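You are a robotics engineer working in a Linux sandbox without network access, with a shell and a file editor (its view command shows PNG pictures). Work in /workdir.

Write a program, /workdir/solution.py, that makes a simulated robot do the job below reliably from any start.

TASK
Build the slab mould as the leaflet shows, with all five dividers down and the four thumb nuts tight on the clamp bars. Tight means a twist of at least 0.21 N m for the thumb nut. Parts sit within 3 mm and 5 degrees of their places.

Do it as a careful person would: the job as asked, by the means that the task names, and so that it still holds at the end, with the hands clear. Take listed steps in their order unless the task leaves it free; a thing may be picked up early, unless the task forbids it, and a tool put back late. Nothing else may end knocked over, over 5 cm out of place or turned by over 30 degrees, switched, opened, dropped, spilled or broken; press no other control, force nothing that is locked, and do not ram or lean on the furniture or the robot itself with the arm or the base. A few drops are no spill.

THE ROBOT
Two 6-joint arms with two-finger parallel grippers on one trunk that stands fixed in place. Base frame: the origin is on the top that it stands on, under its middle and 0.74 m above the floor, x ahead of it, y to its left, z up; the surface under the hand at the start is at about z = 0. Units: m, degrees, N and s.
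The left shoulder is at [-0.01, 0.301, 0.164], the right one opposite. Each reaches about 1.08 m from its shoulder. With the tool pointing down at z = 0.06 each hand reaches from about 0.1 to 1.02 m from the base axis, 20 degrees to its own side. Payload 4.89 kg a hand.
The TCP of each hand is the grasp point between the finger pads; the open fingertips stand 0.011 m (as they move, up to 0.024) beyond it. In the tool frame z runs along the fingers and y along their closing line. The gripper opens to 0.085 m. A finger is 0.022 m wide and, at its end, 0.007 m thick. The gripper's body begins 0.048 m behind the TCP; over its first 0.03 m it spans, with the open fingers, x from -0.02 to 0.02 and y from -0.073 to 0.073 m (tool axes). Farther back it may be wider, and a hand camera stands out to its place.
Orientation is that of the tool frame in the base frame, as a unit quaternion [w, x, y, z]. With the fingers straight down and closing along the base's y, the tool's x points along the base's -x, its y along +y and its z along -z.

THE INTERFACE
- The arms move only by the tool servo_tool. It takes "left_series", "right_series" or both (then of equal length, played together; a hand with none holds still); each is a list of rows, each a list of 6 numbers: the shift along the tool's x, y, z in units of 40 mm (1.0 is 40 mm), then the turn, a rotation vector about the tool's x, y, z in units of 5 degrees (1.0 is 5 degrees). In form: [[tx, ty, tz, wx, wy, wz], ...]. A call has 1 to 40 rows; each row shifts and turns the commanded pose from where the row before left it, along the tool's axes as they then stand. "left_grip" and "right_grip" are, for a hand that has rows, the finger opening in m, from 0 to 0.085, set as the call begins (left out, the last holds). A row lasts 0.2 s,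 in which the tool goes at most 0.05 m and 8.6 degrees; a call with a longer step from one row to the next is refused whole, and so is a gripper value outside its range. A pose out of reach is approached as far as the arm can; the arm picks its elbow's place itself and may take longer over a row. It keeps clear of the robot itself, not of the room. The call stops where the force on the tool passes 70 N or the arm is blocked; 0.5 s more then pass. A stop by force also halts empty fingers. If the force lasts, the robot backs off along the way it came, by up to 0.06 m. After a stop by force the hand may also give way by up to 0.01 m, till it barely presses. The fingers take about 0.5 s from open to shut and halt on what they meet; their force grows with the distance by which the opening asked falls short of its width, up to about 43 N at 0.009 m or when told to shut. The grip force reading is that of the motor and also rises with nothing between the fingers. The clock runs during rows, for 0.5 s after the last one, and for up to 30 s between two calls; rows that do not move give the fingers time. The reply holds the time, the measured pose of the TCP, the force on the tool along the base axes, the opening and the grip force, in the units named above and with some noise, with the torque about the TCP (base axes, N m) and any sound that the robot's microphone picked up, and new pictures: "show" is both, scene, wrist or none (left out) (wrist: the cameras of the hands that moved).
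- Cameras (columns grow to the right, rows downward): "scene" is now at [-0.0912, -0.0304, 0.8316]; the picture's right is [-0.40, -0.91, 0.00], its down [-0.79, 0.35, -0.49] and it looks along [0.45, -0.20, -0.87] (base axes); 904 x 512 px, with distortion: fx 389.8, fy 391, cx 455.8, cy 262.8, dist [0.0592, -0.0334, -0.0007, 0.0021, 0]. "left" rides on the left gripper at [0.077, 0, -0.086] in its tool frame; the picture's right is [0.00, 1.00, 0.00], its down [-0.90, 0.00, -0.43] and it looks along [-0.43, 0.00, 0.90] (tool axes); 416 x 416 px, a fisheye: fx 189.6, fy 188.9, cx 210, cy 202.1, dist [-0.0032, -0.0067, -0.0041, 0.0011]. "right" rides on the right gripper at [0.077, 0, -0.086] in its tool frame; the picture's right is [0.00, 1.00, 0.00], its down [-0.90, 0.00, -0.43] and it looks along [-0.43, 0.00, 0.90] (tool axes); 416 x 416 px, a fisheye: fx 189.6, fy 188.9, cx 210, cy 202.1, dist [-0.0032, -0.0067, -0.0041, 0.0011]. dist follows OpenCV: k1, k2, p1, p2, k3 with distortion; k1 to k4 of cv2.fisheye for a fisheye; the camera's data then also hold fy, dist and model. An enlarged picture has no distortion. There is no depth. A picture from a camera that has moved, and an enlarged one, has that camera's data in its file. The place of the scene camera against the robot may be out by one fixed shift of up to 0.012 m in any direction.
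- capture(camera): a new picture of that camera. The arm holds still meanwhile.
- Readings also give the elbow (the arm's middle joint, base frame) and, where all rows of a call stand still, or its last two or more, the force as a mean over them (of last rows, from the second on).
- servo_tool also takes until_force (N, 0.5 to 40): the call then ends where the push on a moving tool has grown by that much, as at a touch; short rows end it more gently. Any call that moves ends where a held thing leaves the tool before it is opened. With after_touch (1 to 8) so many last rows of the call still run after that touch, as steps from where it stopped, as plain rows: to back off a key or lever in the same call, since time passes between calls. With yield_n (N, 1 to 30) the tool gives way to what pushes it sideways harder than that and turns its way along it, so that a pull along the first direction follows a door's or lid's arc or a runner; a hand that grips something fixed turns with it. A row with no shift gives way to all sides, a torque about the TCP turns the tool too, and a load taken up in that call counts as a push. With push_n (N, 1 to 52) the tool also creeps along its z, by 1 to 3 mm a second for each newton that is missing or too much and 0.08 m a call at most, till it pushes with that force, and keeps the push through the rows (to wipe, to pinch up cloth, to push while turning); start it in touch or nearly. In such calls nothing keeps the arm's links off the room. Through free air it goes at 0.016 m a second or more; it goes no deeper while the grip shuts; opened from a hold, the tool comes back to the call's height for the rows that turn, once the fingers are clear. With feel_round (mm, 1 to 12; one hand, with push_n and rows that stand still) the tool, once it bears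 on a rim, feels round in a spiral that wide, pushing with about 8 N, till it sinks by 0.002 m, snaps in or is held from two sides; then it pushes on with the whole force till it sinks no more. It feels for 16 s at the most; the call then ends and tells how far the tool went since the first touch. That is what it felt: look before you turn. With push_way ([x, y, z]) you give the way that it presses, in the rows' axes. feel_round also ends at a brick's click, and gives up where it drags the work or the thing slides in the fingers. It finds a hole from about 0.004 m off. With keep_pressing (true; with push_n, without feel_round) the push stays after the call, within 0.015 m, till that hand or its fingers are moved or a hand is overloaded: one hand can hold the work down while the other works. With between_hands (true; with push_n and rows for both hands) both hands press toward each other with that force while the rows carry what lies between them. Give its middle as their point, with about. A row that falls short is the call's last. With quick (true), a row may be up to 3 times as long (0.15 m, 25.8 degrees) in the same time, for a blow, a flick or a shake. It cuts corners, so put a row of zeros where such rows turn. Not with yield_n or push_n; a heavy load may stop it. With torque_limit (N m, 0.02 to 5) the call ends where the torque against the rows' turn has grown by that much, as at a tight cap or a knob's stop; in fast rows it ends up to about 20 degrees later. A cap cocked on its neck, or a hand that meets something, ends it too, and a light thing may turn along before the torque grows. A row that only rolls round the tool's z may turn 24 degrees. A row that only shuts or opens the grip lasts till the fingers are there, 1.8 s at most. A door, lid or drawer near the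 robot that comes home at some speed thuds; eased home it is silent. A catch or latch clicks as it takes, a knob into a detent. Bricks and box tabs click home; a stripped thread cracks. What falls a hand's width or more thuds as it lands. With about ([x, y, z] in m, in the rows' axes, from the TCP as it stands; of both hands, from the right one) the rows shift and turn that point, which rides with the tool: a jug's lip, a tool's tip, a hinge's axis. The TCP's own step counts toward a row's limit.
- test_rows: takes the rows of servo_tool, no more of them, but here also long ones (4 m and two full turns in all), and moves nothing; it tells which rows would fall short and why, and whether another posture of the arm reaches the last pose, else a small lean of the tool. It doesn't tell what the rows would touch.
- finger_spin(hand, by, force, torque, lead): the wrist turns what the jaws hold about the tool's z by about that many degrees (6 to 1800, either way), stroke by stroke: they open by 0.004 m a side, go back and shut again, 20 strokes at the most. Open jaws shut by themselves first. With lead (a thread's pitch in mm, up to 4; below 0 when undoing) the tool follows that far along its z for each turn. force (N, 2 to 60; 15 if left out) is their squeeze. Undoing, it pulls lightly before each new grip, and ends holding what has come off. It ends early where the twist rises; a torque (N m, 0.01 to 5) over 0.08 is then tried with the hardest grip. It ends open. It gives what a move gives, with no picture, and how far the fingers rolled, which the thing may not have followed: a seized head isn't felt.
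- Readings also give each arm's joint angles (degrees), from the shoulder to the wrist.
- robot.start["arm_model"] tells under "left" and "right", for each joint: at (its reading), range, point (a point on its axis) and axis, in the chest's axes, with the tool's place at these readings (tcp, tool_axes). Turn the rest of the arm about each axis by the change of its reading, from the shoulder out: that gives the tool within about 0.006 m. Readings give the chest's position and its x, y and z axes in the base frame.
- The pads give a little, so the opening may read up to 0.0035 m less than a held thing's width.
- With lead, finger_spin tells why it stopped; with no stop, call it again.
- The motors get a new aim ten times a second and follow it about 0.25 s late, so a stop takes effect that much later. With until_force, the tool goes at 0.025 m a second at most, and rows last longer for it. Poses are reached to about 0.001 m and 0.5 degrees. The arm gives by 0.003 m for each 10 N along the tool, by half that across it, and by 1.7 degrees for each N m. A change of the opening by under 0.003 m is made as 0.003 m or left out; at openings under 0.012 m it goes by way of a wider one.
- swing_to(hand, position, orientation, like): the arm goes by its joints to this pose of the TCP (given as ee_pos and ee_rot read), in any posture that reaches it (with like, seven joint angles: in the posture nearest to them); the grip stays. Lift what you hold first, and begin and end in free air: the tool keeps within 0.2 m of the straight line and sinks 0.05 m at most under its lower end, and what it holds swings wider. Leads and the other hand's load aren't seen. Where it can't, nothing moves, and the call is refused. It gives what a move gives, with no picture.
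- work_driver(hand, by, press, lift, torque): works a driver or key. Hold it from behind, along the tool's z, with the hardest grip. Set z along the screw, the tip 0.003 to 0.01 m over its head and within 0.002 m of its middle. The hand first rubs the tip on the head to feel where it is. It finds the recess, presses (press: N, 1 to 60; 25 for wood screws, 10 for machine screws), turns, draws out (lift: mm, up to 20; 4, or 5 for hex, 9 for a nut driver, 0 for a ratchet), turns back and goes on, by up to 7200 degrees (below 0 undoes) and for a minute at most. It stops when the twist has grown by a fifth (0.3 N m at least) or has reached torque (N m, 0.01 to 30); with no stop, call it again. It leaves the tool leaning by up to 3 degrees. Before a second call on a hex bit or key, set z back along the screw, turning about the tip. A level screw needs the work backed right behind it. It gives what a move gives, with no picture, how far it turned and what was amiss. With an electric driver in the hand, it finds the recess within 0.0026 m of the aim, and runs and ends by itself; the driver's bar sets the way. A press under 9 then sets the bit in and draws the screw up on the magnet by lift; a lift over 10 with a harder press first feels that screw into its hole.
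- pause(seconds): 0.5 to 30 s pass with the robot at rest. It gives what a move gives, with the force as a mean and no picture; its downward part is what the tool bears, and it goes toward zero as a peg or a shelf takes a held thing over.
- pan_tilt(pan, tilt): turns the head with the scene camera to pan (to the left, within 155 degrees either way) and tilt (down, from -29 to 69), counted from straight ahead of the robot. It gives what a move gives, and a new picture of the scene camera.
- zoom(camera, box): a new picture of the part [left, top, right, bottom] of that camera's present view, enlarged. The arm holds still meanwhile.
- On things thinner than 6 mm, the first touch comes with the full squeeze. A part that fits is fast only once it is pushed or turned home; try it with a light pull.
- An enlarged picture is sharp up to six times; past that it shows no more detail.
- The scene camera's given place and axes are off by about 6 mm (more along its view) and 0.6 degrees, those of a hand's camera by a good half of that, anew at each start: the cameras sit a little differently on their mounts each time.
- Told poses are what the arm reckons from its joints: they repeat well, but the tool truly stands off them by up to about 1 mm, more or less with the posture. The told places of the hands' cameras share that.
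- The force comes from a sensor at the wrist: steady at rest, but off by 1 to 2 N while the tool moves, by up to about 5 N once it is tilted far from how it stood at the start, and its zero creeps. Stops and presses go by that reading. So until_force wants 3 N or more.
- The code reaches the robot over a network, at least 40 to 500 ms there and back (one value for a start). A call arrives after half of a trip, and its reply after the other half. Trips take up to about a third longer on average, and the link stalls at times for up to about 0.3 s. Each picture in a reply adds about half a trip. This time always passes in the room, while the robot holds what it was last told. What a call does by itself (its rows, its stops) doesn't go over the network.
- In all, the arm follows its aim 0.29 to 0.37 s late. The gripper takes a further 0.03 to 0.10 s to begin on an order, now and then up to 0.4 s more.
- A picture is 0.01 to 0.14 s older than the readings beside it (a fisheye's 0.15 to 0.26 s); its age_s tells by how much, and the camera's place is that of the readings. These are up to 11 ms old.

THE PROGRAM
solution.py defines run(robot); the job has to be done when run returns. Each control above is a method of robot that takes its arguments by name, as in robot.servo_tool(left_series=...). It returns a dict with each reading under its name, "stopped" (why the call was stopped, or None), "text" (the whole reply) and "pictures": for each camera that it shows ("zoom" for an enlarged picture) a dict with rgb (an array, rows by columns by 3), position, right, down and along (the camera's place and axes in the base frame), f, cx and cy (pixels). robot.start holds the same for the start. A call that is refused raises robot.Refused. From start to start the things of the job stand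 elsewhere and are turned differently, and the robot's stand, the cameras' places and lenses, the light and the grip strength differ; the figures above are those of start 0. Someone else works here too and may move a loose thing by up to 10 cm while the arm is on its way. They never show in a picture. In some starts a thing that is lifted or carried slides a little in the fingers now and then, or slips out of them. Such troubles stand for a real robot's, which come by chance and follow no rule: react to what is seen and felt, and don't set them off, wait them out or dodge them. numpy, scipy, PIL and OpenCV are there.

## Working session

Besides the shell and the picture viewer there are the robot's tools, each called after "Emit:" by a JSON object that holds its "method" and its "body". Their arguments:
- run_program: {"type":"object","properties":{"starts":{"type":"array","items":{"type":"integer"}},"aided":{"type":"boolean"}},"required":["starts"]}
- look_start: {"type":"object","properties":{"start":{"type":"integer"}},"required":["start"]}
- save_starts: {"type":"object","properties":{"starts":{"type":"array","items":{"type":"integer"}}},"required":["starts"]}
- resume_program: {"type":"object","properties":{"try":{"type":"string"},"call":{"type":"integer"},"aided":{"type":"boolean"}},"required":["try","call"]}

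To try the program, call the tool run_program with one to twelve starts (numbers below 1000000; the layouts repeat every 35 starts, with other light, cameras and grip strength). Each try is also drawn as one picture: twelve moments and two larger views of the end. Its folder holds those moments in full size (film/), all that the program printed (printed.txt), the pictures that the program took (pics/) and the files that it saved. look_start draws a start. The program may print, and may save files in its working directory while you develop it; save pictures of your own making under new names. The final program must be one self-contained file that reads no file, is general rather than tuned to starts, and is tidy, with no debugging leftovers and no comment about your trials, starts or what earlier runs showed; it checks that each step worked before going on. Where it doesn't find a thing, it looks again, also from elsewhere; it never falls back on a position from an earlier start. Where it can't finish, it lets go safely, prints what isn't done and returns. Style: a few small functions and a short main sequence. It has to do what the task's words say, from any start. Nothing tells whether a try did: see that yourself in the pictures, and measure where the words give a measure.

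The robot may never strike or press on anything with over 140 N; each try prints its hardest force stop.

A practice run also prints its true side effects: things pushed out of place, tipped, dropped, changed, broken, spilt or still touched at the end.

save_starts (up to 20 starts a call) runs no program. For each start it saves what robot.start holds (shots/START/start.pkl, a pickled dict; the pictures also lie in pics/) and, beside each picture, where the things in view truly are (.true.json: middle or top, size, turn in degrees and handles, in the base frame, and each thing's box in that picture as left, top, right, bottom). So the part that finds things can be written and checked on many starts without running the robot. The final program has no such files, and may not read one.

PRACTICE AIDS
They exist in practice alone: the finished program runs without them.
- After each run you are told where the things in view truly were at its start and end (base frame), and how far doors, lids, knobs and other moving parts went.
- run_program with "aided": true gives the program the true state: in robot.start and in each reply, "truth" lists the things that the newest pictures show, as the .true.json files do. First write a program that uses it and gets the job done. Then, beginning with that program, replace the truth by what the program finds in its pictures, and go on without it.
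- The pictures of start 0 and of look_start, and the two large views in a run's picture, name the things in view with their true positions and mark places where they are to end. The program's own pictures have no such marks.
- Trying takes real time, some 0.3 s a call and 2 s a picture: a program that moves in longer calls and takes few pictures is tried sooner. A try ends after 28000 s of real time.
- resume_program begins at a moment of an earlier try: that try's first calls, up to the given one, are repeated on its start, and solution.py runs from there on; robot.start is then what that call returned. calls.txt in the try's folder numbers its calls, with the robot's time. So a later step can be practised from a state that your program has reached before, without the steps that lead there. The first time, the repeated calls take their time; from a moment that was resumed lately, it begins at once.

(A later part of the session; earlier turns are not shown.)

```bash
cd /workdir && cat src/00*.py 2>/dev/null; cat src/20_fit.py src/25_find.py
```

```text
# ---------------------------------------------------------------- fitting edges in a picture

def camera_pose(picture):
    axes = np.array([picture["right"], picture["down"], picture["along"]]).T
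    return frame(Rotation.from_matrix(axes).as_matrix(), picture["position"])


def hidden(eye, points, boxes):
    """Which points lie behind one of the boxes (pose, half size), seen from the eye."""
    out = np.zeros(len(points), bool)
    for T, half in boxes:
        start, half = apply(inv(T), eye), half - .4 * MM
        way = apply(inv(T), points) - start + 1e-12
        a, b = (-half - start) / way, (half - start) / way
        enter, leave = np.minimum(a, b).max(1), np.maximum(a, b).min(1)
        out |= (enter < leave) & (enter < 1) & (leave > 0)
    return out


class View:
    """A picture of a hand camera, with the pose of the hand and the balls of the robot that may block it."""

    def __init__(self, picture, arm):
        self.lens, self.arm, self.rgb = picture, arm, picture["rgb"]
        self.hand = frame((camera_pose(picture) @ inv(arm.bracket))[:3, :3], arm.pose[:3, 3])
        self.told = self.hand @ arm.bracket
        self.body = np.concatenate([arm.body(), arm.other.body()])
        self.image = cv2.GaussianBlur(255 * (self.rgb.astype(np.float32) / 255 + .02) ** .7, (0, 0), .6)

    @property
    def camera(self):
        return self.told @ self.arm.mount

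    @cached_property
    def clear(self):
        """The pixels that show something other than the robot."""
        lens, size = self.lens, self.rgb.shape[1::-1]
        u, v = np.meshgrid(*[np.arange(1.5, n, 4) for n in size])
        x, y = (u - lens["cx"]) / lens["f"], (v - lens["cy"]) / lens.get("fy", lens["f"])
        r = np.hypot(x, y) + 1e-9
        off = r if lens.get("model") == "fisheye" else np.arctan(r)
        rays = np.stack([x / r * np.sin(off), y / r * np.sin(off), np.cos(off)], -1)
        balls = carried(inv(self.told), self.body)
        balls = balls[norm(balls[:, :3], axis=1) > balls[:, 3] + .03]
        blocked = (rays @ balls[:, :3].T > np.sqrt((balls[:, :3] ** 2).sum(1) - balls[:, 3] ** 2)).any(-1)
        return np.pad(cv2.resize(np.float32(blocked | (off > 1.05)), size)[2:-2, 2:-2] < .3, 2)

    @cached_property
    def tints(self):
        """For each tint, how strongly each pixel shows it, with the grey table as the measure."""
        colour = np.log(cv2.GaussianBlur(self.rgb.astype(np.float32), (0, 0), .7) + 10)
        table = self.from_above(colour, pose(.38, self.told[1, 3]), .01, 32).reshape(-1, 3)
        table = table[table[:, 1] >= np.nanpercentile(table[:, 1], 15)]
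        table = table[np.argsort(table[:, 0] - table[:, 2])[len(table) // 10:len(table) * 4 // 10 + 1]]
        red, light, blue = np.moveaxis(colour - table.mean(0), -1, 0)
        warm = red - blue
        return {"pale": 3 * light - 3 * np.minimum(abs(warm - .18), .6),
                "wood": np.clip(5 * warm - .8, 0, 1) * np.clip(2.5 + 3 * light, .8, 4),
                "brown": np.clip(7 * (red - light), 0, 2.2) * np.clip(3 * light + 4.5, 0, 1),
                "blue": np.clip(-5 * warm - .3, 0, 1) * np.clip(3 + 2 * light, 1, 4),
                "dark": -2.5 * light - 4 * np.maximum(abs(warm - .15) - .4, 0),
                "coloured": np.float32((abs(warm - .03) > .33) & (light > -1.1))}

    def pixels(self, points):
        """Pixels of points in the camera's frame."""
        lens, (x, y, z) = self.lens, np.moveaxis(points, -1, 0)
        if lens.get("model") == "fisheye":
            r = np.hypot(x, y) + 1e-12
            t = np.arctan2(r, z)
            scale = np.where(t < 1.1, t * np.polyval([*lens["dist"][::-1], 1], t * t), 9) / r
        else:
            scale = 1 / np.maximum(z, 1e-3)
        return np.stack([lens["f"] * x * scale + lens["cx"], lens.get("fy", lens["f"]) * y * scale + lens["cy"]], -1)

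    def project(self, points):
        return self.pixels(apply(inv(self.camera), points))

    def sample(self, image, points):
        """The image's values where it shows the points; NaN where those are out of sight."""
        u, v = np.clip(np.round(self.project(points)), 0, np.array(self.rgb.shape[1::-1]) - 1).astype(int).T
        return np.where(self.clear[v, u], image[v, u], np.nan)

    def sees(self, points, boxes=()):
        return (self.sample(self.clear, points) == 1) & ~hidden(self.camera[:3, 3], points, boxes)

    def from_above(self, image, T, cell, count):
        """The image laid on the x-y plane of T, count cells to each side; NaN where that is out of sight."""
        x, y = np.meshgrid(*[np.arange(-count, count + 1) * cell] * 2)
        uv = np.float32(self.project(apply(T, np.stack([x, y, 0 * x], -1))))
        plan = cv2.remap(image, uv, None, cv2.INTER_LINEAR)
        plan[cv2.remap(np.uint8(self.clear), uv, None, cv2.INTER_NEAREST) == 0] = np.nan
        return plan

    def contrast(self, uv, reach):
        """Normals of strokes (pixels), steps across them and the colour change at each step."""
        along = uv[:, -1] - uv[:, 0]
        normal = along[:, ::-1] * [1, -1] / (norm(along, axis=1)[:, None] + 1e-9)
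        steps = np.arange(-np.ceil(reach) - 1, np.ceil(reach) + 1.1, .5)
        grid = (uv[:, :, None] + normal[:, None, None] * steps[:, None]).astype(np.float32)
        colour = cv2.remap(self.image, grid.reshape(-1, len(steps), 2), None, cv2.INTER_CUBIC,
                           borderMode=cv2.BORDER_REPLICATE).reshape(len(uv), 5, len(steps), 3).mean(1)
        return normal, steps[1:-1], norm(colour[:, 2:] - colour[:, :-2], axis=2)

    def nearest_edges(self, uv, reach):
        """For strokes (pixels): the edge point that lies across each, its normal, and whether there is one."""
        normal, steps, change = self.contrast(uv, reach)
        a, b, c = change[:, :-2], change[:, 1:-1], change[:, 2:]
        worth = (b >= a) * (b > c) * (b > 4) * np.sqrt(b) * np.exp(-1.5 * (steps[1:-1] / reach) ** 2)
        best = np.arange(len(uv)), worth.argmax(1)
        a, b, c = a[best], b[best], c[best]
        shift = steps[1:-1][best[1]] + .25 * np.clip((a - c) / (a - 2 * b + c - 1e-6), -2, 2)
        return uv[:, 2] + normal * shift[:, None], normal, worth[best] > 0


def refine(looks, spread, reaches, start=None):
    """Robust least squares on edges. A look is a view with a function from the unknowns to strokes in its camera's
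    frame. Returns the unknowns and, for each stroke, whether it ends up on an edge."""
    spread = np.array(spread, float)
    x = np.zeros(len(spread)) if start is None else start / spread
    for reach in reaches:
        found = [view.nearest_edges(view.pixels(model(x * spread)), reach) for view, model in looks]
        there = np.concatenate([f[2] for f in found])

        def misses(at):
            return np.concatenate([((view.pixels(model(at * spread)[:, 2]) - point) * normal).sum(1)
                                   for (view, model), (point, normal, _) in zip(looks, found)])
        miss = misses(x)
        slope = np.array([(misses(x + e * 1e-3) - miss) * 1e3 for e in np.eye(len(x))]).T
        there &= abs(slope).max(1) < 1e3
        step, scale = np.zeros(len(x)), max(.5, reach / 3)
        for _ in range(6):
            weight = there / (1 + ((miss + slope @ step) / scale) ** 2) / scale ** 2
            step = -np.linalg.solve(slope.T @ (slope * weight[:, None]) + np.eye(len(x)), slope.T @ (weight * miss) + x)
        x = x + step
    return x * spread, there & (abs(miss + slope @ step) < 1.2)


def sweep(view, model, spans):
    """Try a grid of the unknowns within their spans and return the point with the most edge under the strokes."""
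    uv = view.pixels(model(np.zeros(len(spans))))
    flow = np.array([(view.pixels(model(e * 1e-3)[:, 2]) - uv[:, 2]) * 1e3 for e in np.diag(spans)])
    keep = abs(flow).max((0, 2)) < 1e3
    uv, flow = uv[keep], flow[:, keep]
    normal, steps, change = view.contrast(uv, min(70, norm(flow, axis=2).sum(0).max()))
    flow = (flow * normal).sum(2)
    counts = np.clip(np.ceil(np.percentile(abs(flow), 98, axis=1) / 1.2), 0, 18).astype(int)
    grid = np.array(list(itertools.product(*[np.arange(-n, n + 1) / max(n, 1) for n in counts])), np.float32)
    worth = cv2.blur(change / (change + 25), (3, 1))
    index = np.clip((grid @ flow.astype(np.float32) - np.float32(steps[0])) * 2 + .5, 0, len(steps) - 1).astype(int)
    score = worth[np.arange(len(uv)), index].sum(1) - .3 * (grid ** 2).sum(1)
    return grid[score.argmax()] * spans


def fit(views, edges, T, spread, boxes=(), search=None, reaches=(6, 4, 2, 2)):
    """Pose near T that lays the edges on the pictures, and the share of them that is borne out. spread says how far
    each of x, y, z, yaw, pitch and roll may be out; search gives spans to be tried through first."""
    names, looks = list(spread), []
    for view in views:
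        shown = edges[view.sees(apply(T, edges[:, 2]), boxes)]
        if len(shown) >= 6:
            looks.append((view, lambda x, shown=shown, start=inv(view.camera) @ T:
                          apply(start @ pose(**dict(zip(names, x))), shown)))
    if not looks:
        return T, 0.
    start = sweep(*looks[0], np.array([search.get(name, 0.) for name in names])) if search else None
    x, good = refine(looks, list(spread.values()), (3, 2, 2) if search else reaches, start)
    return T @ pose(**dict(zip(names, x))), good.mean()


# ---------------------------------------------------------------- finding things in a picture

CELL, CELLS = 2 * MM, 210


def slid(plan, x, y):
    """The plan's values at an offset (m) from each cell."""
    return cv2.warpAffine(plan, np.float32([[1, 0, -x / CELL], [0, 1, -y / CELL]]), plan.shape[::-1])


def peaks(score, count, least, apart):
    score = score.copy()
    for _ in range(count):
        _, best, _, (column, row) = cv2.minMaxLoc(score)
        if best < least:
            return
        cv2.circle(score, (column, row), round(apart / CELL), 0, -1)
        yield best, pose((column - CELLS) * CELL, (row - CELLS) * CELL)


def match_outline(view, tint, centre, sides, yaws, least=.55):
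    """Places (score, pose) near centre, best first, where a level outline has the tint inside and not outside. A side
    of the outline is (x, y, inward axis, inward sign, length, weight)."""
    plan, found = view.from_above(view.tints[tint], centre, CELL, CELLS), []
    for yaw in yaws:
        turned = cv2.warpAffine(plan, cv2.getRotationMatrix2D((CELLS, CELLS), float(yaw), 1), plan.shape,
                                borderValue=np.nan)
        steps = [np.clip(cv2.patchNaNs(np.roll(turned, -2, 1 - k) - np.roll(turned, 2, 1 - k), 0), -1, 1) for k in (0, 1)]
        lines = {(k, length): cv2.blur(steps[k], (1, round(length / CELL))[::1 - 2 * k])
                 for k, length in {(side[2], side[4]) for side in sides}}
        score = sum(sign * weight * slid(lines[k, length], x, y) for x, y, k, sign, length, weight in sides)
        found += [(s, centre @ pose(yaw=yaw) @ T) for s, T in peaks(cv2.blur(score, (3, 3)), 4, least, .016)]
    kept = []
    for s, T in sorted(found, key=lambda f: -f[0]):
        if all((abs((inv(K) @ T)[:2, 3]) > [.06, .018]).any() for _, K in kept):
            kept.append((s, T))
    return kept


def match_discs(view, centre):
    """Places (score, pose) of dark discs as wide as a nut."""
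    plan = view.from_above(view.tints["dark"], centre, CELL, CELLS)
    rim = [np.clip(np.nan_to_num(slid(plan, *way * .0095) - slid(plan, *way * .021)), -1, 1)
           for way in ring(0, 0, 0, 1000)[:, 2, :2]]
    score = np.sort(rim, 0)[:9].mean(0) * (plan > .8)
    return [(s, centre @ T) for s, T in peaks(cv2.blur(score, (3, 3)), 8, .3, .025)]


def locate(view, kind, T, boxes=(), doubt=.008):
    """A standing part's pose near T, with its grooves on the side where they show, and how well it is borne out."""
    turn = 0 if kind is NUT else min(4., np.degrees(doubt / kind.length * 1.5))
    spread = dict(x=.01, y=.01, yaw=turn + .01)
    fits = [fit([view], kind.edges, T @ pose(yaw=flip), spread, boxes, dict(x=doubt * 1.3, y=doubt, yaw=turn))
            for flip in ((0, 180) if kind in (SIDE, END) else (0,))]
    return max(fits, key=lambda f: f[1])


def spot(view, kind, boxes=(), foot=None):
    """Standing parts of a kind that the picture shows, as (trust, pose)."""
    foot, eye = kind.foot if foot is None else foot, view.told[:3, 3]
    if kind is NUT:
        matches = match_discs(view, pose(.38, eye[1], foot + .6 * kind.height))
    else:
        x, y = kind.length / 2, max(kind.width / 2, .004)
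        sides = [side for s in (-1, 1) for side in ((0, -s * y, 1, s, kind.length, .35), (-s * x, 0, 0, s, kind.width, .15))]
        matches = match_outline(view, kind.tint, pose(.38, eye[1], foot + kind.height), sides, np.arange(-90, 90, 2.5))
    found = []
    for score, T in [m for m in matches if not hidden(eye, m[1][None, :3, 3], boxes)[0]][:6]:
        T, share = locate(view, kind, raised(T, foot - T[2, 3]), boxes, .002 if kind is NUT else .008)
        steepness = (eye[2] - foot) / norm(eye - T[:3, 3])
        found.append((score * share * steepness ** .5, T))
    return found


def sightings(views, kind, boxes=(), foot=None):
    """Poses at which the pictures show a part of the kind, the surest first. A second picture adds to the trust."""
    groups = []
    for trust, T in sorted((found for view in views for found in spot(view, kind, boxes, foot)), key=lambda f: -f[0]):
        for first, trusts in groups:
            if gap(first, T)[0] < .015:
                trusts.append(trust)
                break
        else:
            groups.append((T, [trust]))
    return [T for T, trusts in sorted(groups, key=lambda g: -g[1][0] - .3 * sum(g[1][1:2])) if trusts[0] > .45]


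def find_room(views, base):
    """Boxes for the leaflet that stands behind the base and for the walls at the table's far and right edges."""
    def best(x, y, sides, yaws, likely):
        found = [(score, T) for view in views
                 for score, T in match_outline(view, "pale", pose(x, view.told[1, 3] + y), sides, yaws, .7) if likely(T)]
        return [T for _, T in sorted(found, key=lambda f: -f[0])[:1]]

    front = [(0, 0, 0, 1, .42, .6), (.016, -.2125, 1, 1, .03, .2), (.016, .2125, 1, -1, .03, .2)]
    leaflet = best(.5, 0, front, np.arange(-12, 13), lambda T: .1 < (T - base)[0, 3] and gap(T, base)[0] < .36)
    far = best(.6, 0, [(0, 0, 0, 1, .25, 1)], [0], lambda T: T[0, 3] > .64)
    right = best(.35, -.3, [(0, 0, 1, -1, .5, 1)], [0], lambda T: (T - base)[1, 3] < -.4)
    leaves = [(pose(.075, 0, .13, pitch=30), .15), (pose(.17, 0, .13, pitch=-8.7), .132)]
    return ([(T @ leaf, np.array([.004, .218, half])) for T in leaflet for leaf, half in leaves]
            + [(pose(T[0, 3] + .5), np.array([.53, 2, 2])) for T in far]
            + [(pose(0, T[1, 3] - .5), np.array([2, .495, 2])) for T in right])
```

```bash
cd /workdir && cat src/30_arm.py src/35_bench.py
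```

```text
# ---------------------------------------------------------------- driving an arm

TOOL = np.diag([-1., 1., -1., 1.])


class Trouble(Exception):
    """A step did not go as it should."""


class NoWay(Trouble):
    """An arm cannot get where it is needed."""


def between(A, B, step=.048, turn=8.3):
    """Poses along the straight way from A to B, B included."""
    spin = Rotation.from_matrix(A[:3, :3].T @ B[:3, :3]).as_rotvec()
    count = int(max(1, np.ceil(gap(A, B)[0] / step), np.ceil(np.degrees(norm(spin)) / turn)))
    return [frame(A[:3, :3] @ Rotation.from_rotvec(spin * s).as_matrix(), A[:3, 3] + (B - A)[:3, 3] * s)
            for s in np.arange(1, count + 1) / count]


class Arm:
    """One arm with its gripper and camera. aim is the commanded pose of the hand, pose the measured one."""

    def __init__(self, robot, side, readings):
        self.robot, self.side, self.readings, self.other = robot, side, readings, None
        self.linkage = Linkage(np.add(readings["arm_model"][side]["point"][0], readings["chest position"]))
        self.aim = self.pose
        self.bracket = inv(self.pose) @ camera_pose(readings["pictures"][side])
        self.mount = np.eye(4)    # where the camera truly is, from where it is told to be
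        self.held, self.hold = None, None    # the part in the fingers and its pose in the hand's frame
        self.errand = None    # what is to be done with that part

    def reading(self, name):
        return np.array(self.readings[f"{self.side}_{name}"], float)

    @property
    def pose(self):
        w, x, y, z = self.reading("ee_rot")
        return frame(Rotation.from_quat([x, y, z, w]).as_matrix(), self.reading("ee_pos")) @ TOOL

    @property
    def opening(self):
        return float(np.clip(self.reading("gripper_width"), 0, .085))

    @property
    def load(self):
        return carried(self.hold, part_balls(self.held.kind, .003)) if self.held else NO_LOAD

    def feels(self, kind):
        """Whether the fingers stand as far apart as such a part is wide."""
        return max(kind.width - .004, .0012) < self.opening < kind.width + .004

    def body(self):
        return np.r_[self.linkage.balls([self.pose], self.opening)[0][0], self.linkage.column]

    def rows(self, poses):
        steps = [TOOL @ inv(A) @ B @ TOOL for A, B in zip([self.aim, *poses], poses)]
        return [[*map(float, S[:3, 3] / .04), *map(float, Rotation.from_matrix(S[:3, :3]).as_rotvec(degrees=True) / 5)]
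                for S in steps]

    def follow(self, poses, grip=None, **options):
        """Send the hand through the poses. Returns why it stopped early, or None."""
        if grip is not None:
            options[f"{self.side}_grip"] = float(min(grip, .085))
        for i in range(0, len(poses), 40):
            start, end = self.aim, poses[i:i + 40][-1]
            reply = self.robot.servo_tool(**{f"{self.side}_series": self.rows(poses[i:i + 40])}, **options)
            self.readings.update(reply)
            stop = reply["stopped"] or ("out of reach" if "out of reach" in reply["text"] else None)
            if stop and "row's line" in stop:
                way = (end - start)[:3, 3]
                self.aim = pose(*way * (way @ (self.pose - end)[:3, 3]) / (way @ way + 1e-12)) @ end
            else:
                self.aim = self.pose if stop or "push_n" in options else end
            if stop:
                return stop
        return None

    def move(self, *goals, rest=0, **options):
        poses = [T for A, B in zip([self.aim, *goals], goals) for T in between(A, B)]
        return self.follow(poses + poses[-1:] * rest, **options)

    def grip(self, opening):
        self.follow([self.aim], grip=opening)

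    def look(self):
        """A picture taken with the hand at rest."""
        self.follow([self.aim], show="wrist")
        view = View(self.readings["pictures"][self.side], self)
        shift, turn = gap(view.hand, self.aim)
        if shift > 1.5 * MM or turn > .6:
            self.aim = view.hand
        return view

    def zoom(self, view, point, half=35):
        u, v = np.clip(view.project(point), half, np.array(view.rgb.shape[1::-1]) - half).astype(int).tolist()
        reply = self.robot.zoom(camera=self.side, box=[u - half, v - half, u + half, v + half])
        return View(reply["pictures"]["zoom"], self)


# ---------------------------------------------------------------- what is known of the table

VOXEL, GRID_CORNER, GRID_SHAPE = .01, np.array([-.1, -1.1, .005]), (90, 200, 30)


def clutter_distance(views, boxes):
    """For each voxel over the table, how far it is from coloured things other than the boxes."""
    index = np.indices(GRID_SHAPE[:2] + (14,)).reshape(3, -1).T
    for view in views:
        index = index[view.sample(view.tints["coloured"], GRID_CORNER + index * VOXEL) != 0]
    points, votes = GRID_CORNER + index * VOXEL, 0
    for view in views:
        eye = view.camera[:3, 3]
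        known = hidden(eye, 2 * points - eye, [(T, half + .012) for T, half in boxes])
        votes = votes + (view.sample(view.tints["coloured"], points) == 1) * ~known
    free = np.ones(GRID_SHAPE, bool)
    free[tuple(index[votes >= 3].T)] = free[-1, -1, 0] = False
    return distance_transform_edt(free) * VOXEL


class Bench:
    """The arms, the base, the parts, the walls and whatever else is in the way."""

    def __init__(self, robot):
        self.readings = dict(robot.start)
        left, right = self.arms = [Arm(robot, side, self.readings) for side in ("left", "right")]
        left.other, right.other = right, left
        self.base, self.parts, self.room, self.clutter = None, [], [], np.ones(GRID_SHAPE)
        self.lost = []       # parts that have fallen, at their last known poses
        self.rack = {}       # for each divider, the piece of the rack that it stood in
        self.bumps = []      # boxes for unseen things that the fingers have met
        self.mistakes = []   # places where a closer look showed no part
        self.rounds = itertools.count()

    def loose(self, kind=None):
        return [part for part in self.parts if part.seat is None and kind in (None, part.kind)]

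    def built(self, kind=None):
        return [part for part in self.parts if part.seat is not None and kind in (None, part.kind)]

    def open_slots(self, kind):
        return [slot for slot in range(kind.count) if slot not in [part.slot for part in self.built(kind)]]

    def move_base(self, T):
        self.base.pose = T
        for part in self.built():
            part.pose = T @ part.seat

    def put(self, part, T):
        part.pose = T
        if part.kind.foot and T[2, 3] > .003:
            self.rack[part] = T @ pose(z=.012 - part.kind.foot), np.array([.05, .0165, .012])

    def lose(self, part):
        """Note that it is no longer known how a part lies."""
        part.slot = part.seat = None
        self.parts.remove(part)
        self.lost.append(part)

    def surroundings(self, *but):
        """Boxes of everything but the mould, held parts and the parts named."""
        but = [*but, *(arm.held for arm in self.arms)]
        return [part.box for part in self.loose() if part not in but] + self.room + [*self.rack.values()]

    def boxes(self, *but):
        if not self.base:
            return []
        studs = [(self.base.pose @ pose(x, y, STUD_TOP / 2), np.array([.004, .004, STUD_TOP / 2])) for x, y, _ in STUDS]
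        return self.surroundings(*but) + studs + [part.box for part in [self.base] + self.built() if part not in but]

    def overlap(self, balls, boxes):
        """How deep balls cut into the boxes or into the clutter, for each pose."""
        index = np.clip(np.round((balls[..., :3] - GRID_CORNER) / VOXEL).astype(int), 0, np.array(GRID_SHAPE) - 1)
        clutter = balls[..., 3] + VOXEL - self.clutter[tuple(np.moveaxis(index, -1, 0))]
        return np.maximum(box_overlap(balls, boxes + self.bumps) + MM, clutter.max(-1))

    def vacant(self, kind, T, *but):
        """Whether a part could stand there, with all else where it is."""
        return box_overlap(carried([T], part_balls(kind) * [1, 1, 1, 0]), [
            (S, half + .004) for S, half in self.room + [p.box for p in [self.base] + self.parts if p not in but]])[0] < 0

    def take_stock(self, views):
        """Find all loose parts anew."""
        self.parts = self.built() + [arm.held for arm in self.arms if arm.held]
        self.bumps, self.rack = [], {part: box for part, box in self.rack.items() if part in self.parts}
        for kind in (SIDE, LONG, CROSS, BAR, END, NUT):
            found = sightings(views, kind, self.boxes() if kind is NUT else self.room)
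            for T in sorted(found, key=lambda T: sum(gap(T, wrong)[0] < .02 for wrong in self.mistakes)):
                if sum(part.kind is kind for part in self.parts) < kind.count and self.vacant(kind, T):
                    self.parts.append(Part(kind, T))
                    self.put(self.parts[-1], T)
        self.clutter = clutter_distance(views, self.boxes())

    def confirm(self, view, part, doubt=.006, least=.8):
        """Measure a loose part where it is thought to be. Returns whether it is there."""
        T, share = locate(view, part.kind, part.pose, self.boxes(part), doubt)
        if share > .8:
            self.put(part, T)
        return share > least

    def track(self, view, part):
        """Find a loose part that may have been moved. Returns whether it was found."""
        found = [T for trust, T in spot(view, part.kind, self.room, part.pose[2, 3])
                 if trust > .6 and gap(T, part.pose)[0] < .16
                 and all(gap(T, other.pose)[0] > .012 for other in self.parts if other is not part)
                 and self.vacant(part.kind, T, *self.loose())]
        if found:
            T = min(found, key=lambda T: gap(T, part.pose)[0])
            turned = part.kind not in (SIDE, END) and gap(T, part.pose)[1] > 90
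            self.put(part, T @ pose(yaw=180 * turned))
        return bool(found) and self.confirm(view, part, .002)

    def refresh(self, view, target):
        """Bring a part and its neighbours up to date from a close picture. Returns whether the part is there."""
        for part in self.loose():
            points = apply(part.pose, part.kind.edges[:, 2])
            if part is not target and gap(part.pose, view.told)[0] < .27 and view.sees(points, self.boxes(part)).mean() > .7:
                self.confirm(view, part) or self.track(view, part)
        return self.track(view, target) or target.kind is NUT and self.confirm(view, target)

    def measure_mould(self, view, boxes=(), doubt=0.):
        """Measure where the mould stands, then each board on it. Returns the share of its edges that is borne out."""
        edges = np.concatenate([BASE.edges] + [apply(part.seat, part.kind.edges) for part in self.built()])
        T, share = fit([view], edges, self.base.pose, dict(x=.005, y=.005, z=.0005, yaw=2), self.boxes() + list(boxes),
                       dict(x=doubt, y=doubt, yaw=300 * doubt) if doubt else None)
        if share > .7:
            self.move_base(T)
            for part in self.built(SIDE) + self.built(END) + self.built(LONG):
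                S, good = fit([view], part.kind.edges, part.pose, dict(x=.0005, y=.0005, yaw=.25),
                              self.boxes(part) + list(boxes), reaches=(2, 2))
                if good > .7:
                    part.seat = inv(T) @ S
            self.move_base(raised(T, -T[2, 3]))
        return share

    def track_mould(self, view, boxes=()):
        """Find the mould, which may have been moved. Returns whether it was found."""
        before = self.base.pose
        if self.measure_mould(view, boxes) > .8 or self.measure_mould(view, boxes, .012) > .75:
            return True
        guesses = [T for _, T in spot(view, BASE)] + [
            T @ inv(part.seat) for part in self.built(SIDE) for _, T in spot(view, SIDE, foot=BASE.height)]
        for T in guesses:
            self.move_base(T @ pose(yaw=180 * (gap(T, before)[1] > 90)))
            if gap(T, before)[0] < .2 and self.measure_mould(view, boxes, .004) > .8:
                return True
        self.move_base(before)
        return False
```

```bash
cd /workdir && cat src/40_plan.py src/45_look.py
```

```text
# ---------------------------------------------------------------- ways through the air

TOO_RISKY = 3.    # a cost of 1 stands for touching, and each further 1 for a millimetre of overlap
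CRUISE = .125     # the height at which a hand or its load passes over the things on the table
HIGH = .38        # the height of a hand that looks over the table or waits


def price(depth, margin):
    return np.clip(1 + depth / margin, 0, 1) + np.maximum(depth, 0) / MM


def risk(bench, arm, hands, opening, load=NO_LOAD, part=None, margin=.005, others=None):
    """The cost of each pose of a hand. With a part named, that part and the load may touch things."""
    balls, own = arm.linkage.balls(hands, opening, load)
    others = arm.other.linkage.column if others is None else others
    things = bench.overlap(balls[:, len(load) if part else 0:], bench.boxes(part))
    return np.maximum(price(things, margin), price(3 * np.maximum(own, ball_overlap(balls, others) + .008), .075))


def around(arm, radius, bearing, z, yaw, pitch=0., roll=0.):
    """A hand's pose, given from the arm's column."""
    x, y, _ = arm.linkage.shoulder
    return pose(x + radius * np.cos(np.radians(bearing)), y + radius * np.sin(np.radians(bearing)), z, yaw, pitch, roll)


def polar(arm, T):
    """The arguments of around for a pose, with the yaw unwound as the wrist has it."""
    x, y, _ = T[:3, 3] - arm.linkage.shoulder
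    _, pitch, roll = Rotation.from_matrix(T[:3, :3]).as_euler("ZYX", degrees=True)
    yaw = arm.linkage.heading(T) + arm.linkage.twist(T)
    return np.array([np.hypot(x, y), np.degrees(np.arctan2(y, x)), T[2, 3], yaw, pitch, roll])


def ways(arm, start, goal, height):
    """Ways from start to goal, the plainest first: up, round the arm's column, down."""
    a, b = polar(arm, start), polar(arm, goal)
    for extra, radius, early in itertools.product((0, .08, .2, .35), (None, .36, .43, .5, .28), (None, 1, 0)):
        stops = np.array([a, a, a, a, b, b, b, b])
        stops[1:7, 2] = np.maximum(stops[1:7, 2], height + extra)
        if radius:
            stops[2:6, 0] = radius
        if early is not None:
            stops[3:5, 3:] = (b if early else a)[3:]
        way = []
        for p, q in zip(stops, stops[1:]):
            out, turn, up = (q - p)[:3]
            count = int(np.ceil(max(norm([out, np.radians(turn) * max(p[0], q[0]), up]) / .047, norm((q - p)[3:]) / 8)))
            way += [around(arm, *p + (q - p) * (i + 1) / count) for i in range(count)]
        yield way or [goal]


def route(bench, arm, start, goal, opening, load=NO_LOAD, others=None):
    """The safest way from start to goal, as (cost, poses)."""
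    hang = max([TIP] + [T[2, 3] - z + r - .005 for T in (start, goal) for *_, z, r in carried(T, load)])
    first, last = risk(bench, arm, [start, goal], opening, load, margin=.025, others=others)
    best = np.inf, np.inf, None
    for way in ways(arm, start, goal, CRUISE + hang):
        dense = [T for A, B in zip([start, *way], way) for T in between(A, B, .025, 9)]
        costs = risk(bench, arm, dense, opening, load, margin=.025, others=others)
        score = costs.max() + .3 * costs.mean() + .004 * len(way)
        if score < best[0]:
            best = score, costs.max(), way
        if costs.max() < max(first, last, .2) + .1:
            break
    return max(last, best[1] - max(0, first - 1)), best[2]


def stand_aside(bench, arm, swept):
    """Move the idle arm out of the space (balls) that the other one needs."""
    swept = swept[np.unique(np.round(swept / .02), axis=0, return_index=True)[1]]
    spots = np.array([arm.aim] + [around(arm, radius, bearing, z, bearing - 20 * arm.linkage.sign)
                                  for radius in (.3, .42) for bearing in range(-100, 101, 10) for z in (HIGH, .62)])
    crowding = price(ball_overlap(arm.linkage.balls(spots, arm.opening, arm.load)[0], swept) + .008, .04)
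    costs = crowding + risk(bench, arm, spots, arm.opening, arm.load, margin=.03) + norm(
        spots[:, :3, 3] - arm.aim[:3, 3], axis=1) / 2
    if crowding[0] < .2:
        return
    for i in np.argsort(costs)[:30]:
        if i == 0:
            break
        cost, way = route(bench, arm, arm.aim, spots[i], arm.opening, arm.load, arm.other.body())
        if cost < TOO_RISKY:
            travel(arm, way)
            break


def travel(arm, way, **options):
    stop = arm.move(*way, **options)
    if stop:
        raise Trouble(f"the {arm.side} arm was stopped on its way ({stop})")


def go(bench, arm, goal, then=(), grip=None):
    """Take a hand to a pose in free air, with the other arm clear of that and of the poses that follow."""
    opening = max(arm.opening, grip or 0)
    cost, way = route(bench, arm, arm.aim, goal, opening, arm.load)
    if cost < TOO_RISKY:
        stand_aside(bench, arm.other, arm.linkage.balls([*way, *then], opening, arm.load)[0].reshape(-1, 4))
        cost, way = route(bench, arm, arm.aim, goal, opening, arm.load, arm.other.body())
    if cost >= TOO_RISKY:
        raise NoWay(f"the {arm.side} arm has no free way")
    travel(arm, way, grip=grip)


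# ---------------------------------------------------------------- choosing grips

LOOK, LOOK_OPENING = .085, .06    # how far back from its grip a hand looks at a part, and how wide open
Grip = namedtuple("Grip", "cost arm part hand opening hold")    # hand: its pose in the part's frame; hold: the reverse
Plan = namedtuple("Plan", "cost grip slot turn opening")


def holds(kind, leaning=False, makeshift=False):
    """Ways to hold a part, as (cost, pose of the hand in the part's frame). Makeshift ones serve only to take it
    out of a tight spot."""
    offsets = [x for x in (0, .029, -.029, .056, -.056, .075, -.075) if abs(x) < (.3 + .05 * leaning) * kind.length]
    pitches = (0, 12, -12, 24, -24, 36, -36) if makeshift or leaning and kind is not NUT else (0,)
    rolls = (0, 6, -6, 12, -12) if makeshift and kind in (BAR, NUT) else (0,)
    flips, z = ((0,), .012) if kind is NUT else ((0, 180), max(kind.height - .014, .0105))
    found = []
    for x, flip, pitch, roll in itertools.product(offsets, flips, pitches, rolls):
        hand = pose(x, 0, z + (.15 * abs(pitch) + .25 * abs(roll)) * MM, flip, pitch, roll) @ pose(z=TIP - .008)
        end = apply(inv(hand), (kind.length / 2 * (1 if flip else -1), 0, kind.height)) - EYE
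        blind = kind.foot > 0 and end[0] < .6 * end[2]    # the divider's end would be out of the camera's sight
        found.append((abs(x) / .05 + abs(pitch - 3) / 25 + abs(roll) / 8 + 1.5 * blind, hand))
    return found


def site_costs(bench, arm, part, hands):
    """Cost and finger opening for each pose of a hand that takes or leaves a part."""
    hands, width = np.array(hands), part.kind.width
    openings = width + np.array([.014, .007] if width > .01 else [.014])
    low = np.array([risk(bench, arm, hands, opening, part=part) + .4 * i for i, opening in enumerate(openings)])
    back = [risk(bench, arm, hands @ pose(z=z), opening, part=part)
            for z, opening in ((.025, openings[-1]), (LOOK, LOOK_OPENING))]
    return np.max([low.min(0), *back], 0) + abs(arm.linkage.twist(hands)) / 400, openings[low.argmin(0)]


def grips(bench, arm, part, options):
    """The best grip on a part for each way to hold it."""
    spins = [pose(yaw=yaw) for yaw in (range(0, 360, 15) if part.kind is NUT else (0,))]
    hands = np.array([[spin @ G for spin in spins] for _, G in options])
    costs, openings = [a.reshape(hands.shape[:2]) for a in site_costs(bench, arm, part, part.pose @ hands.reshape(-1, 4, 4))]
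    return [Grip(cost + costs[i, j], arm, part, hands[i, j], openings[i, j], inv(G))
            for i, (j, (cost, G)) in enumerate(zip(costs.argmin(1), options))]


def easy_grips(bench, part, arms):
    """The grips by which a part can be got hold of at all, the best first."""
    found = [grip for arm in arms for grip in grips(bench, arm, part, holds(part.kind, True, True))]
    return sorted((grip for grip in found if grip.cost < 2 * TOO_RISKY), key=lambda grip: grip.cost)


def plans(bench, arm, parts, slots, leaning):
    """For each part and slot, the ways in which an arm can take the one to the other."""
    kind = parts[0].kind
    options = holds(kind, leaning)
    turns = {SIDE: (0,), END: (0,), NUT: range(0, 360, 20)}.get(kind, (0, 180))
    takes = {part: grips(bench, arm, part, options) for part in parts}
    for slot in slots:
        ends = [(i, turn) for i in range(len(options)) for turn in turns]
        seat = bench.base.pose @ SEATS[kind][slot]
        costs, openings = site_costs(bench, arm, Part(kind, seat), [seat @ pose(yaw=turn) @ options[i][1] for i, turn in ends])
        if kind is NUT:    # the hand needs room to turn on clockwise
            costs += np.mean([np.minimum(np.roll(costs, step), 3) for step in range(1, 9)], 0)
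        for part, ((i, turn), cost, opening) in itertools.product(parts, zip(ends, costs, openings)):
            distance = gap(arm.aim, part.pose)[0] + gap(part.pose, seat)[0]
            yield Plan(takes[part][i].cost + cost + distance / 3, takes[part][i], slot, turn, opening)


def over(T):
    return raised(T, CRUISE - T[2, 3])


def carrying_cost(bench, grip, T):
    """What it costs, beyond the grips, to carry a part to a pose."""
    arm, part = grip.arm, grip.part
    load = carried(grip.hold, part_balls(part.kind))
    start, goal = part.pose @ grip.hand @ pose(z=LOOK), over(T) @ inv(grip.hold)
    ends = risk(bench, arm, [start, goal, T @ inv(grip.hold)], part.kind.width, load, part).max()
    return max(0, (ends if ends > TOO_RISKY else max(ends, route(bench, arm, start, goal, part.kind.width, load)[0])) - .8)


def best_plan(bench, parts, slots, arms, upright=False):
    """The next part to build in, chosen so that the other parts of its kind can follow."""
    best = {}
    for leaning in (False, True):
        found = sorted((plan for arm in arms for plan in plans(bench, arm, parts, slots, leaning)), key=lambda p: p.cost)
        for pair in itertools.product(parts, slots):
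            for plan in [plan for plan in found if (plan.grip.part, plan.slot) == pair][:12]:
                if pair in best and plan.cost > best[pair].cost - .2:
                    break
                if plan.cost < 2 * TOO_RISKY:
                    seat = bench.base.pose @ SEATS[parts[0].kind][plan.slot] @ pose(yaw=plan.turn)
                    plan = plan._replace(cost=plan.cost + carrying_cost(bench, plan.grip, seat))
                best[pair] = min(best.get(pair, plan), plan, key=lambda p: p.cost)
        table = [[min(best[part, slot].cost, 8 + best[part, slot].cost / 1e3) for slot in slots] for part in parts]
        chosen = [best[parts[i], slots[j]] for i, j in zip(*linear_sum_assignment(table))]
        if max(plan.cost for plan in chosen) < 2 or upright or parts[0].kind is NUT:
            break
    return min(chosen, key=lambda plan: plan.cost)


# ---------------------------------------------------------------- looking round

def peek(bench, arm, goals):
    """A picture from the first of the poses that the hand can get to, as a list of one or none."""
    for goal in goals:
        try:
            go(bench, arm, goal, grip=None if arm.held else .085)
            return [arm.look()]
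        except NoWay:
            continue
    return []


def find_base_and_room(bench, views):
    if not bench.base:
        bench.base = next((Part(BASE, T) for T in sightings(views, BASE)), None)
    if bench.base and len(bench.room) < 4:
        bench.room = find_room(views, bench.base.pose)


def look_round(bench):
    """Pictures from high over the whole table, each round from slightly different places."""
    left, right = bench.arms
    shift, views = .15 * (next(bench.rounds) * .38 % 1), []
    for arm in bench.arms:
        views += peek(bench, arm, [pose(*arm.aim[:2, 3], HIGH)])
    for x, y in ((.32, 0), (.46, .15), (.32, .28), (.44, .42)):
        views += peek(bench, left, [pose(x + more, y - shift / 2, HIGH) for more in (0, .08)])
    find_base_and_room(bench, views)
    for x, y in ((.34, -.12), (.46, -.27), (.36, -.42), (.46, -.57), (.36, -.72), (.46, -.82)):
        if y + shift > (bench.base.pose[1, 3] if bench.base else 0) - .42:
            views += peek(bench, right, [pose(x + more, y + shift, HIGH) for more in (0, .08, -.08)])
            find_base_and_room(bench, views)
    if not bench.base:
        raise Trouble("the base is not to be seen")
    return views


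def calibrate(bench, arm):
    """Find how a hand's camera sits on its mount, from pictures of the base taken with the hand turned."""
    radius, bearing, *_ = polar(arm, bench.base.pose)
    views = []
    for twist, z, aside in ((-80, .2, .04), (0, .16, -.04), (80, .22, .02)):
        yaw = bearing + twist - 10 * arm.linkage.sign
        views += peek(bench, arm, [around(arm, np.clip(radius, .32 + more, .8 - more), bearing + swing, z + more, yaw)
                                   @ pose(.04, aside) for swing in (0, 20, -20) for more in (0, .06, .12)])
    if len(views) < 2 or not bench.track_mould(views[-1]):
        raise Trouble("the base is not where it was")
    mount, base = arm.mount, bench.base.pose
    looks = [(view, lambda x, camera=view.camera, edges=BASE.edges[view.sees(apply(base, BASE.edges[:, 2]), bench.boxes())]:
              apply(inv(camera @ pose(*x[:6])) @ base @ pose(x[6], x[7], 0, x[8]), edges)) for view in views]
    x, good = refine(looks, [.004] * 3 + [.4] * 3 + [.005, .005, 2], (12, 8, 5, 3, 2, 2))
    if good.mean() < .85:
        raise Trouble("the pictures of the base do not agree")
    arm.mount = mount @ pose(*x[:6])
    bench.move_base(base @ pose(x[6], x[7], 0, x[8]))
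```

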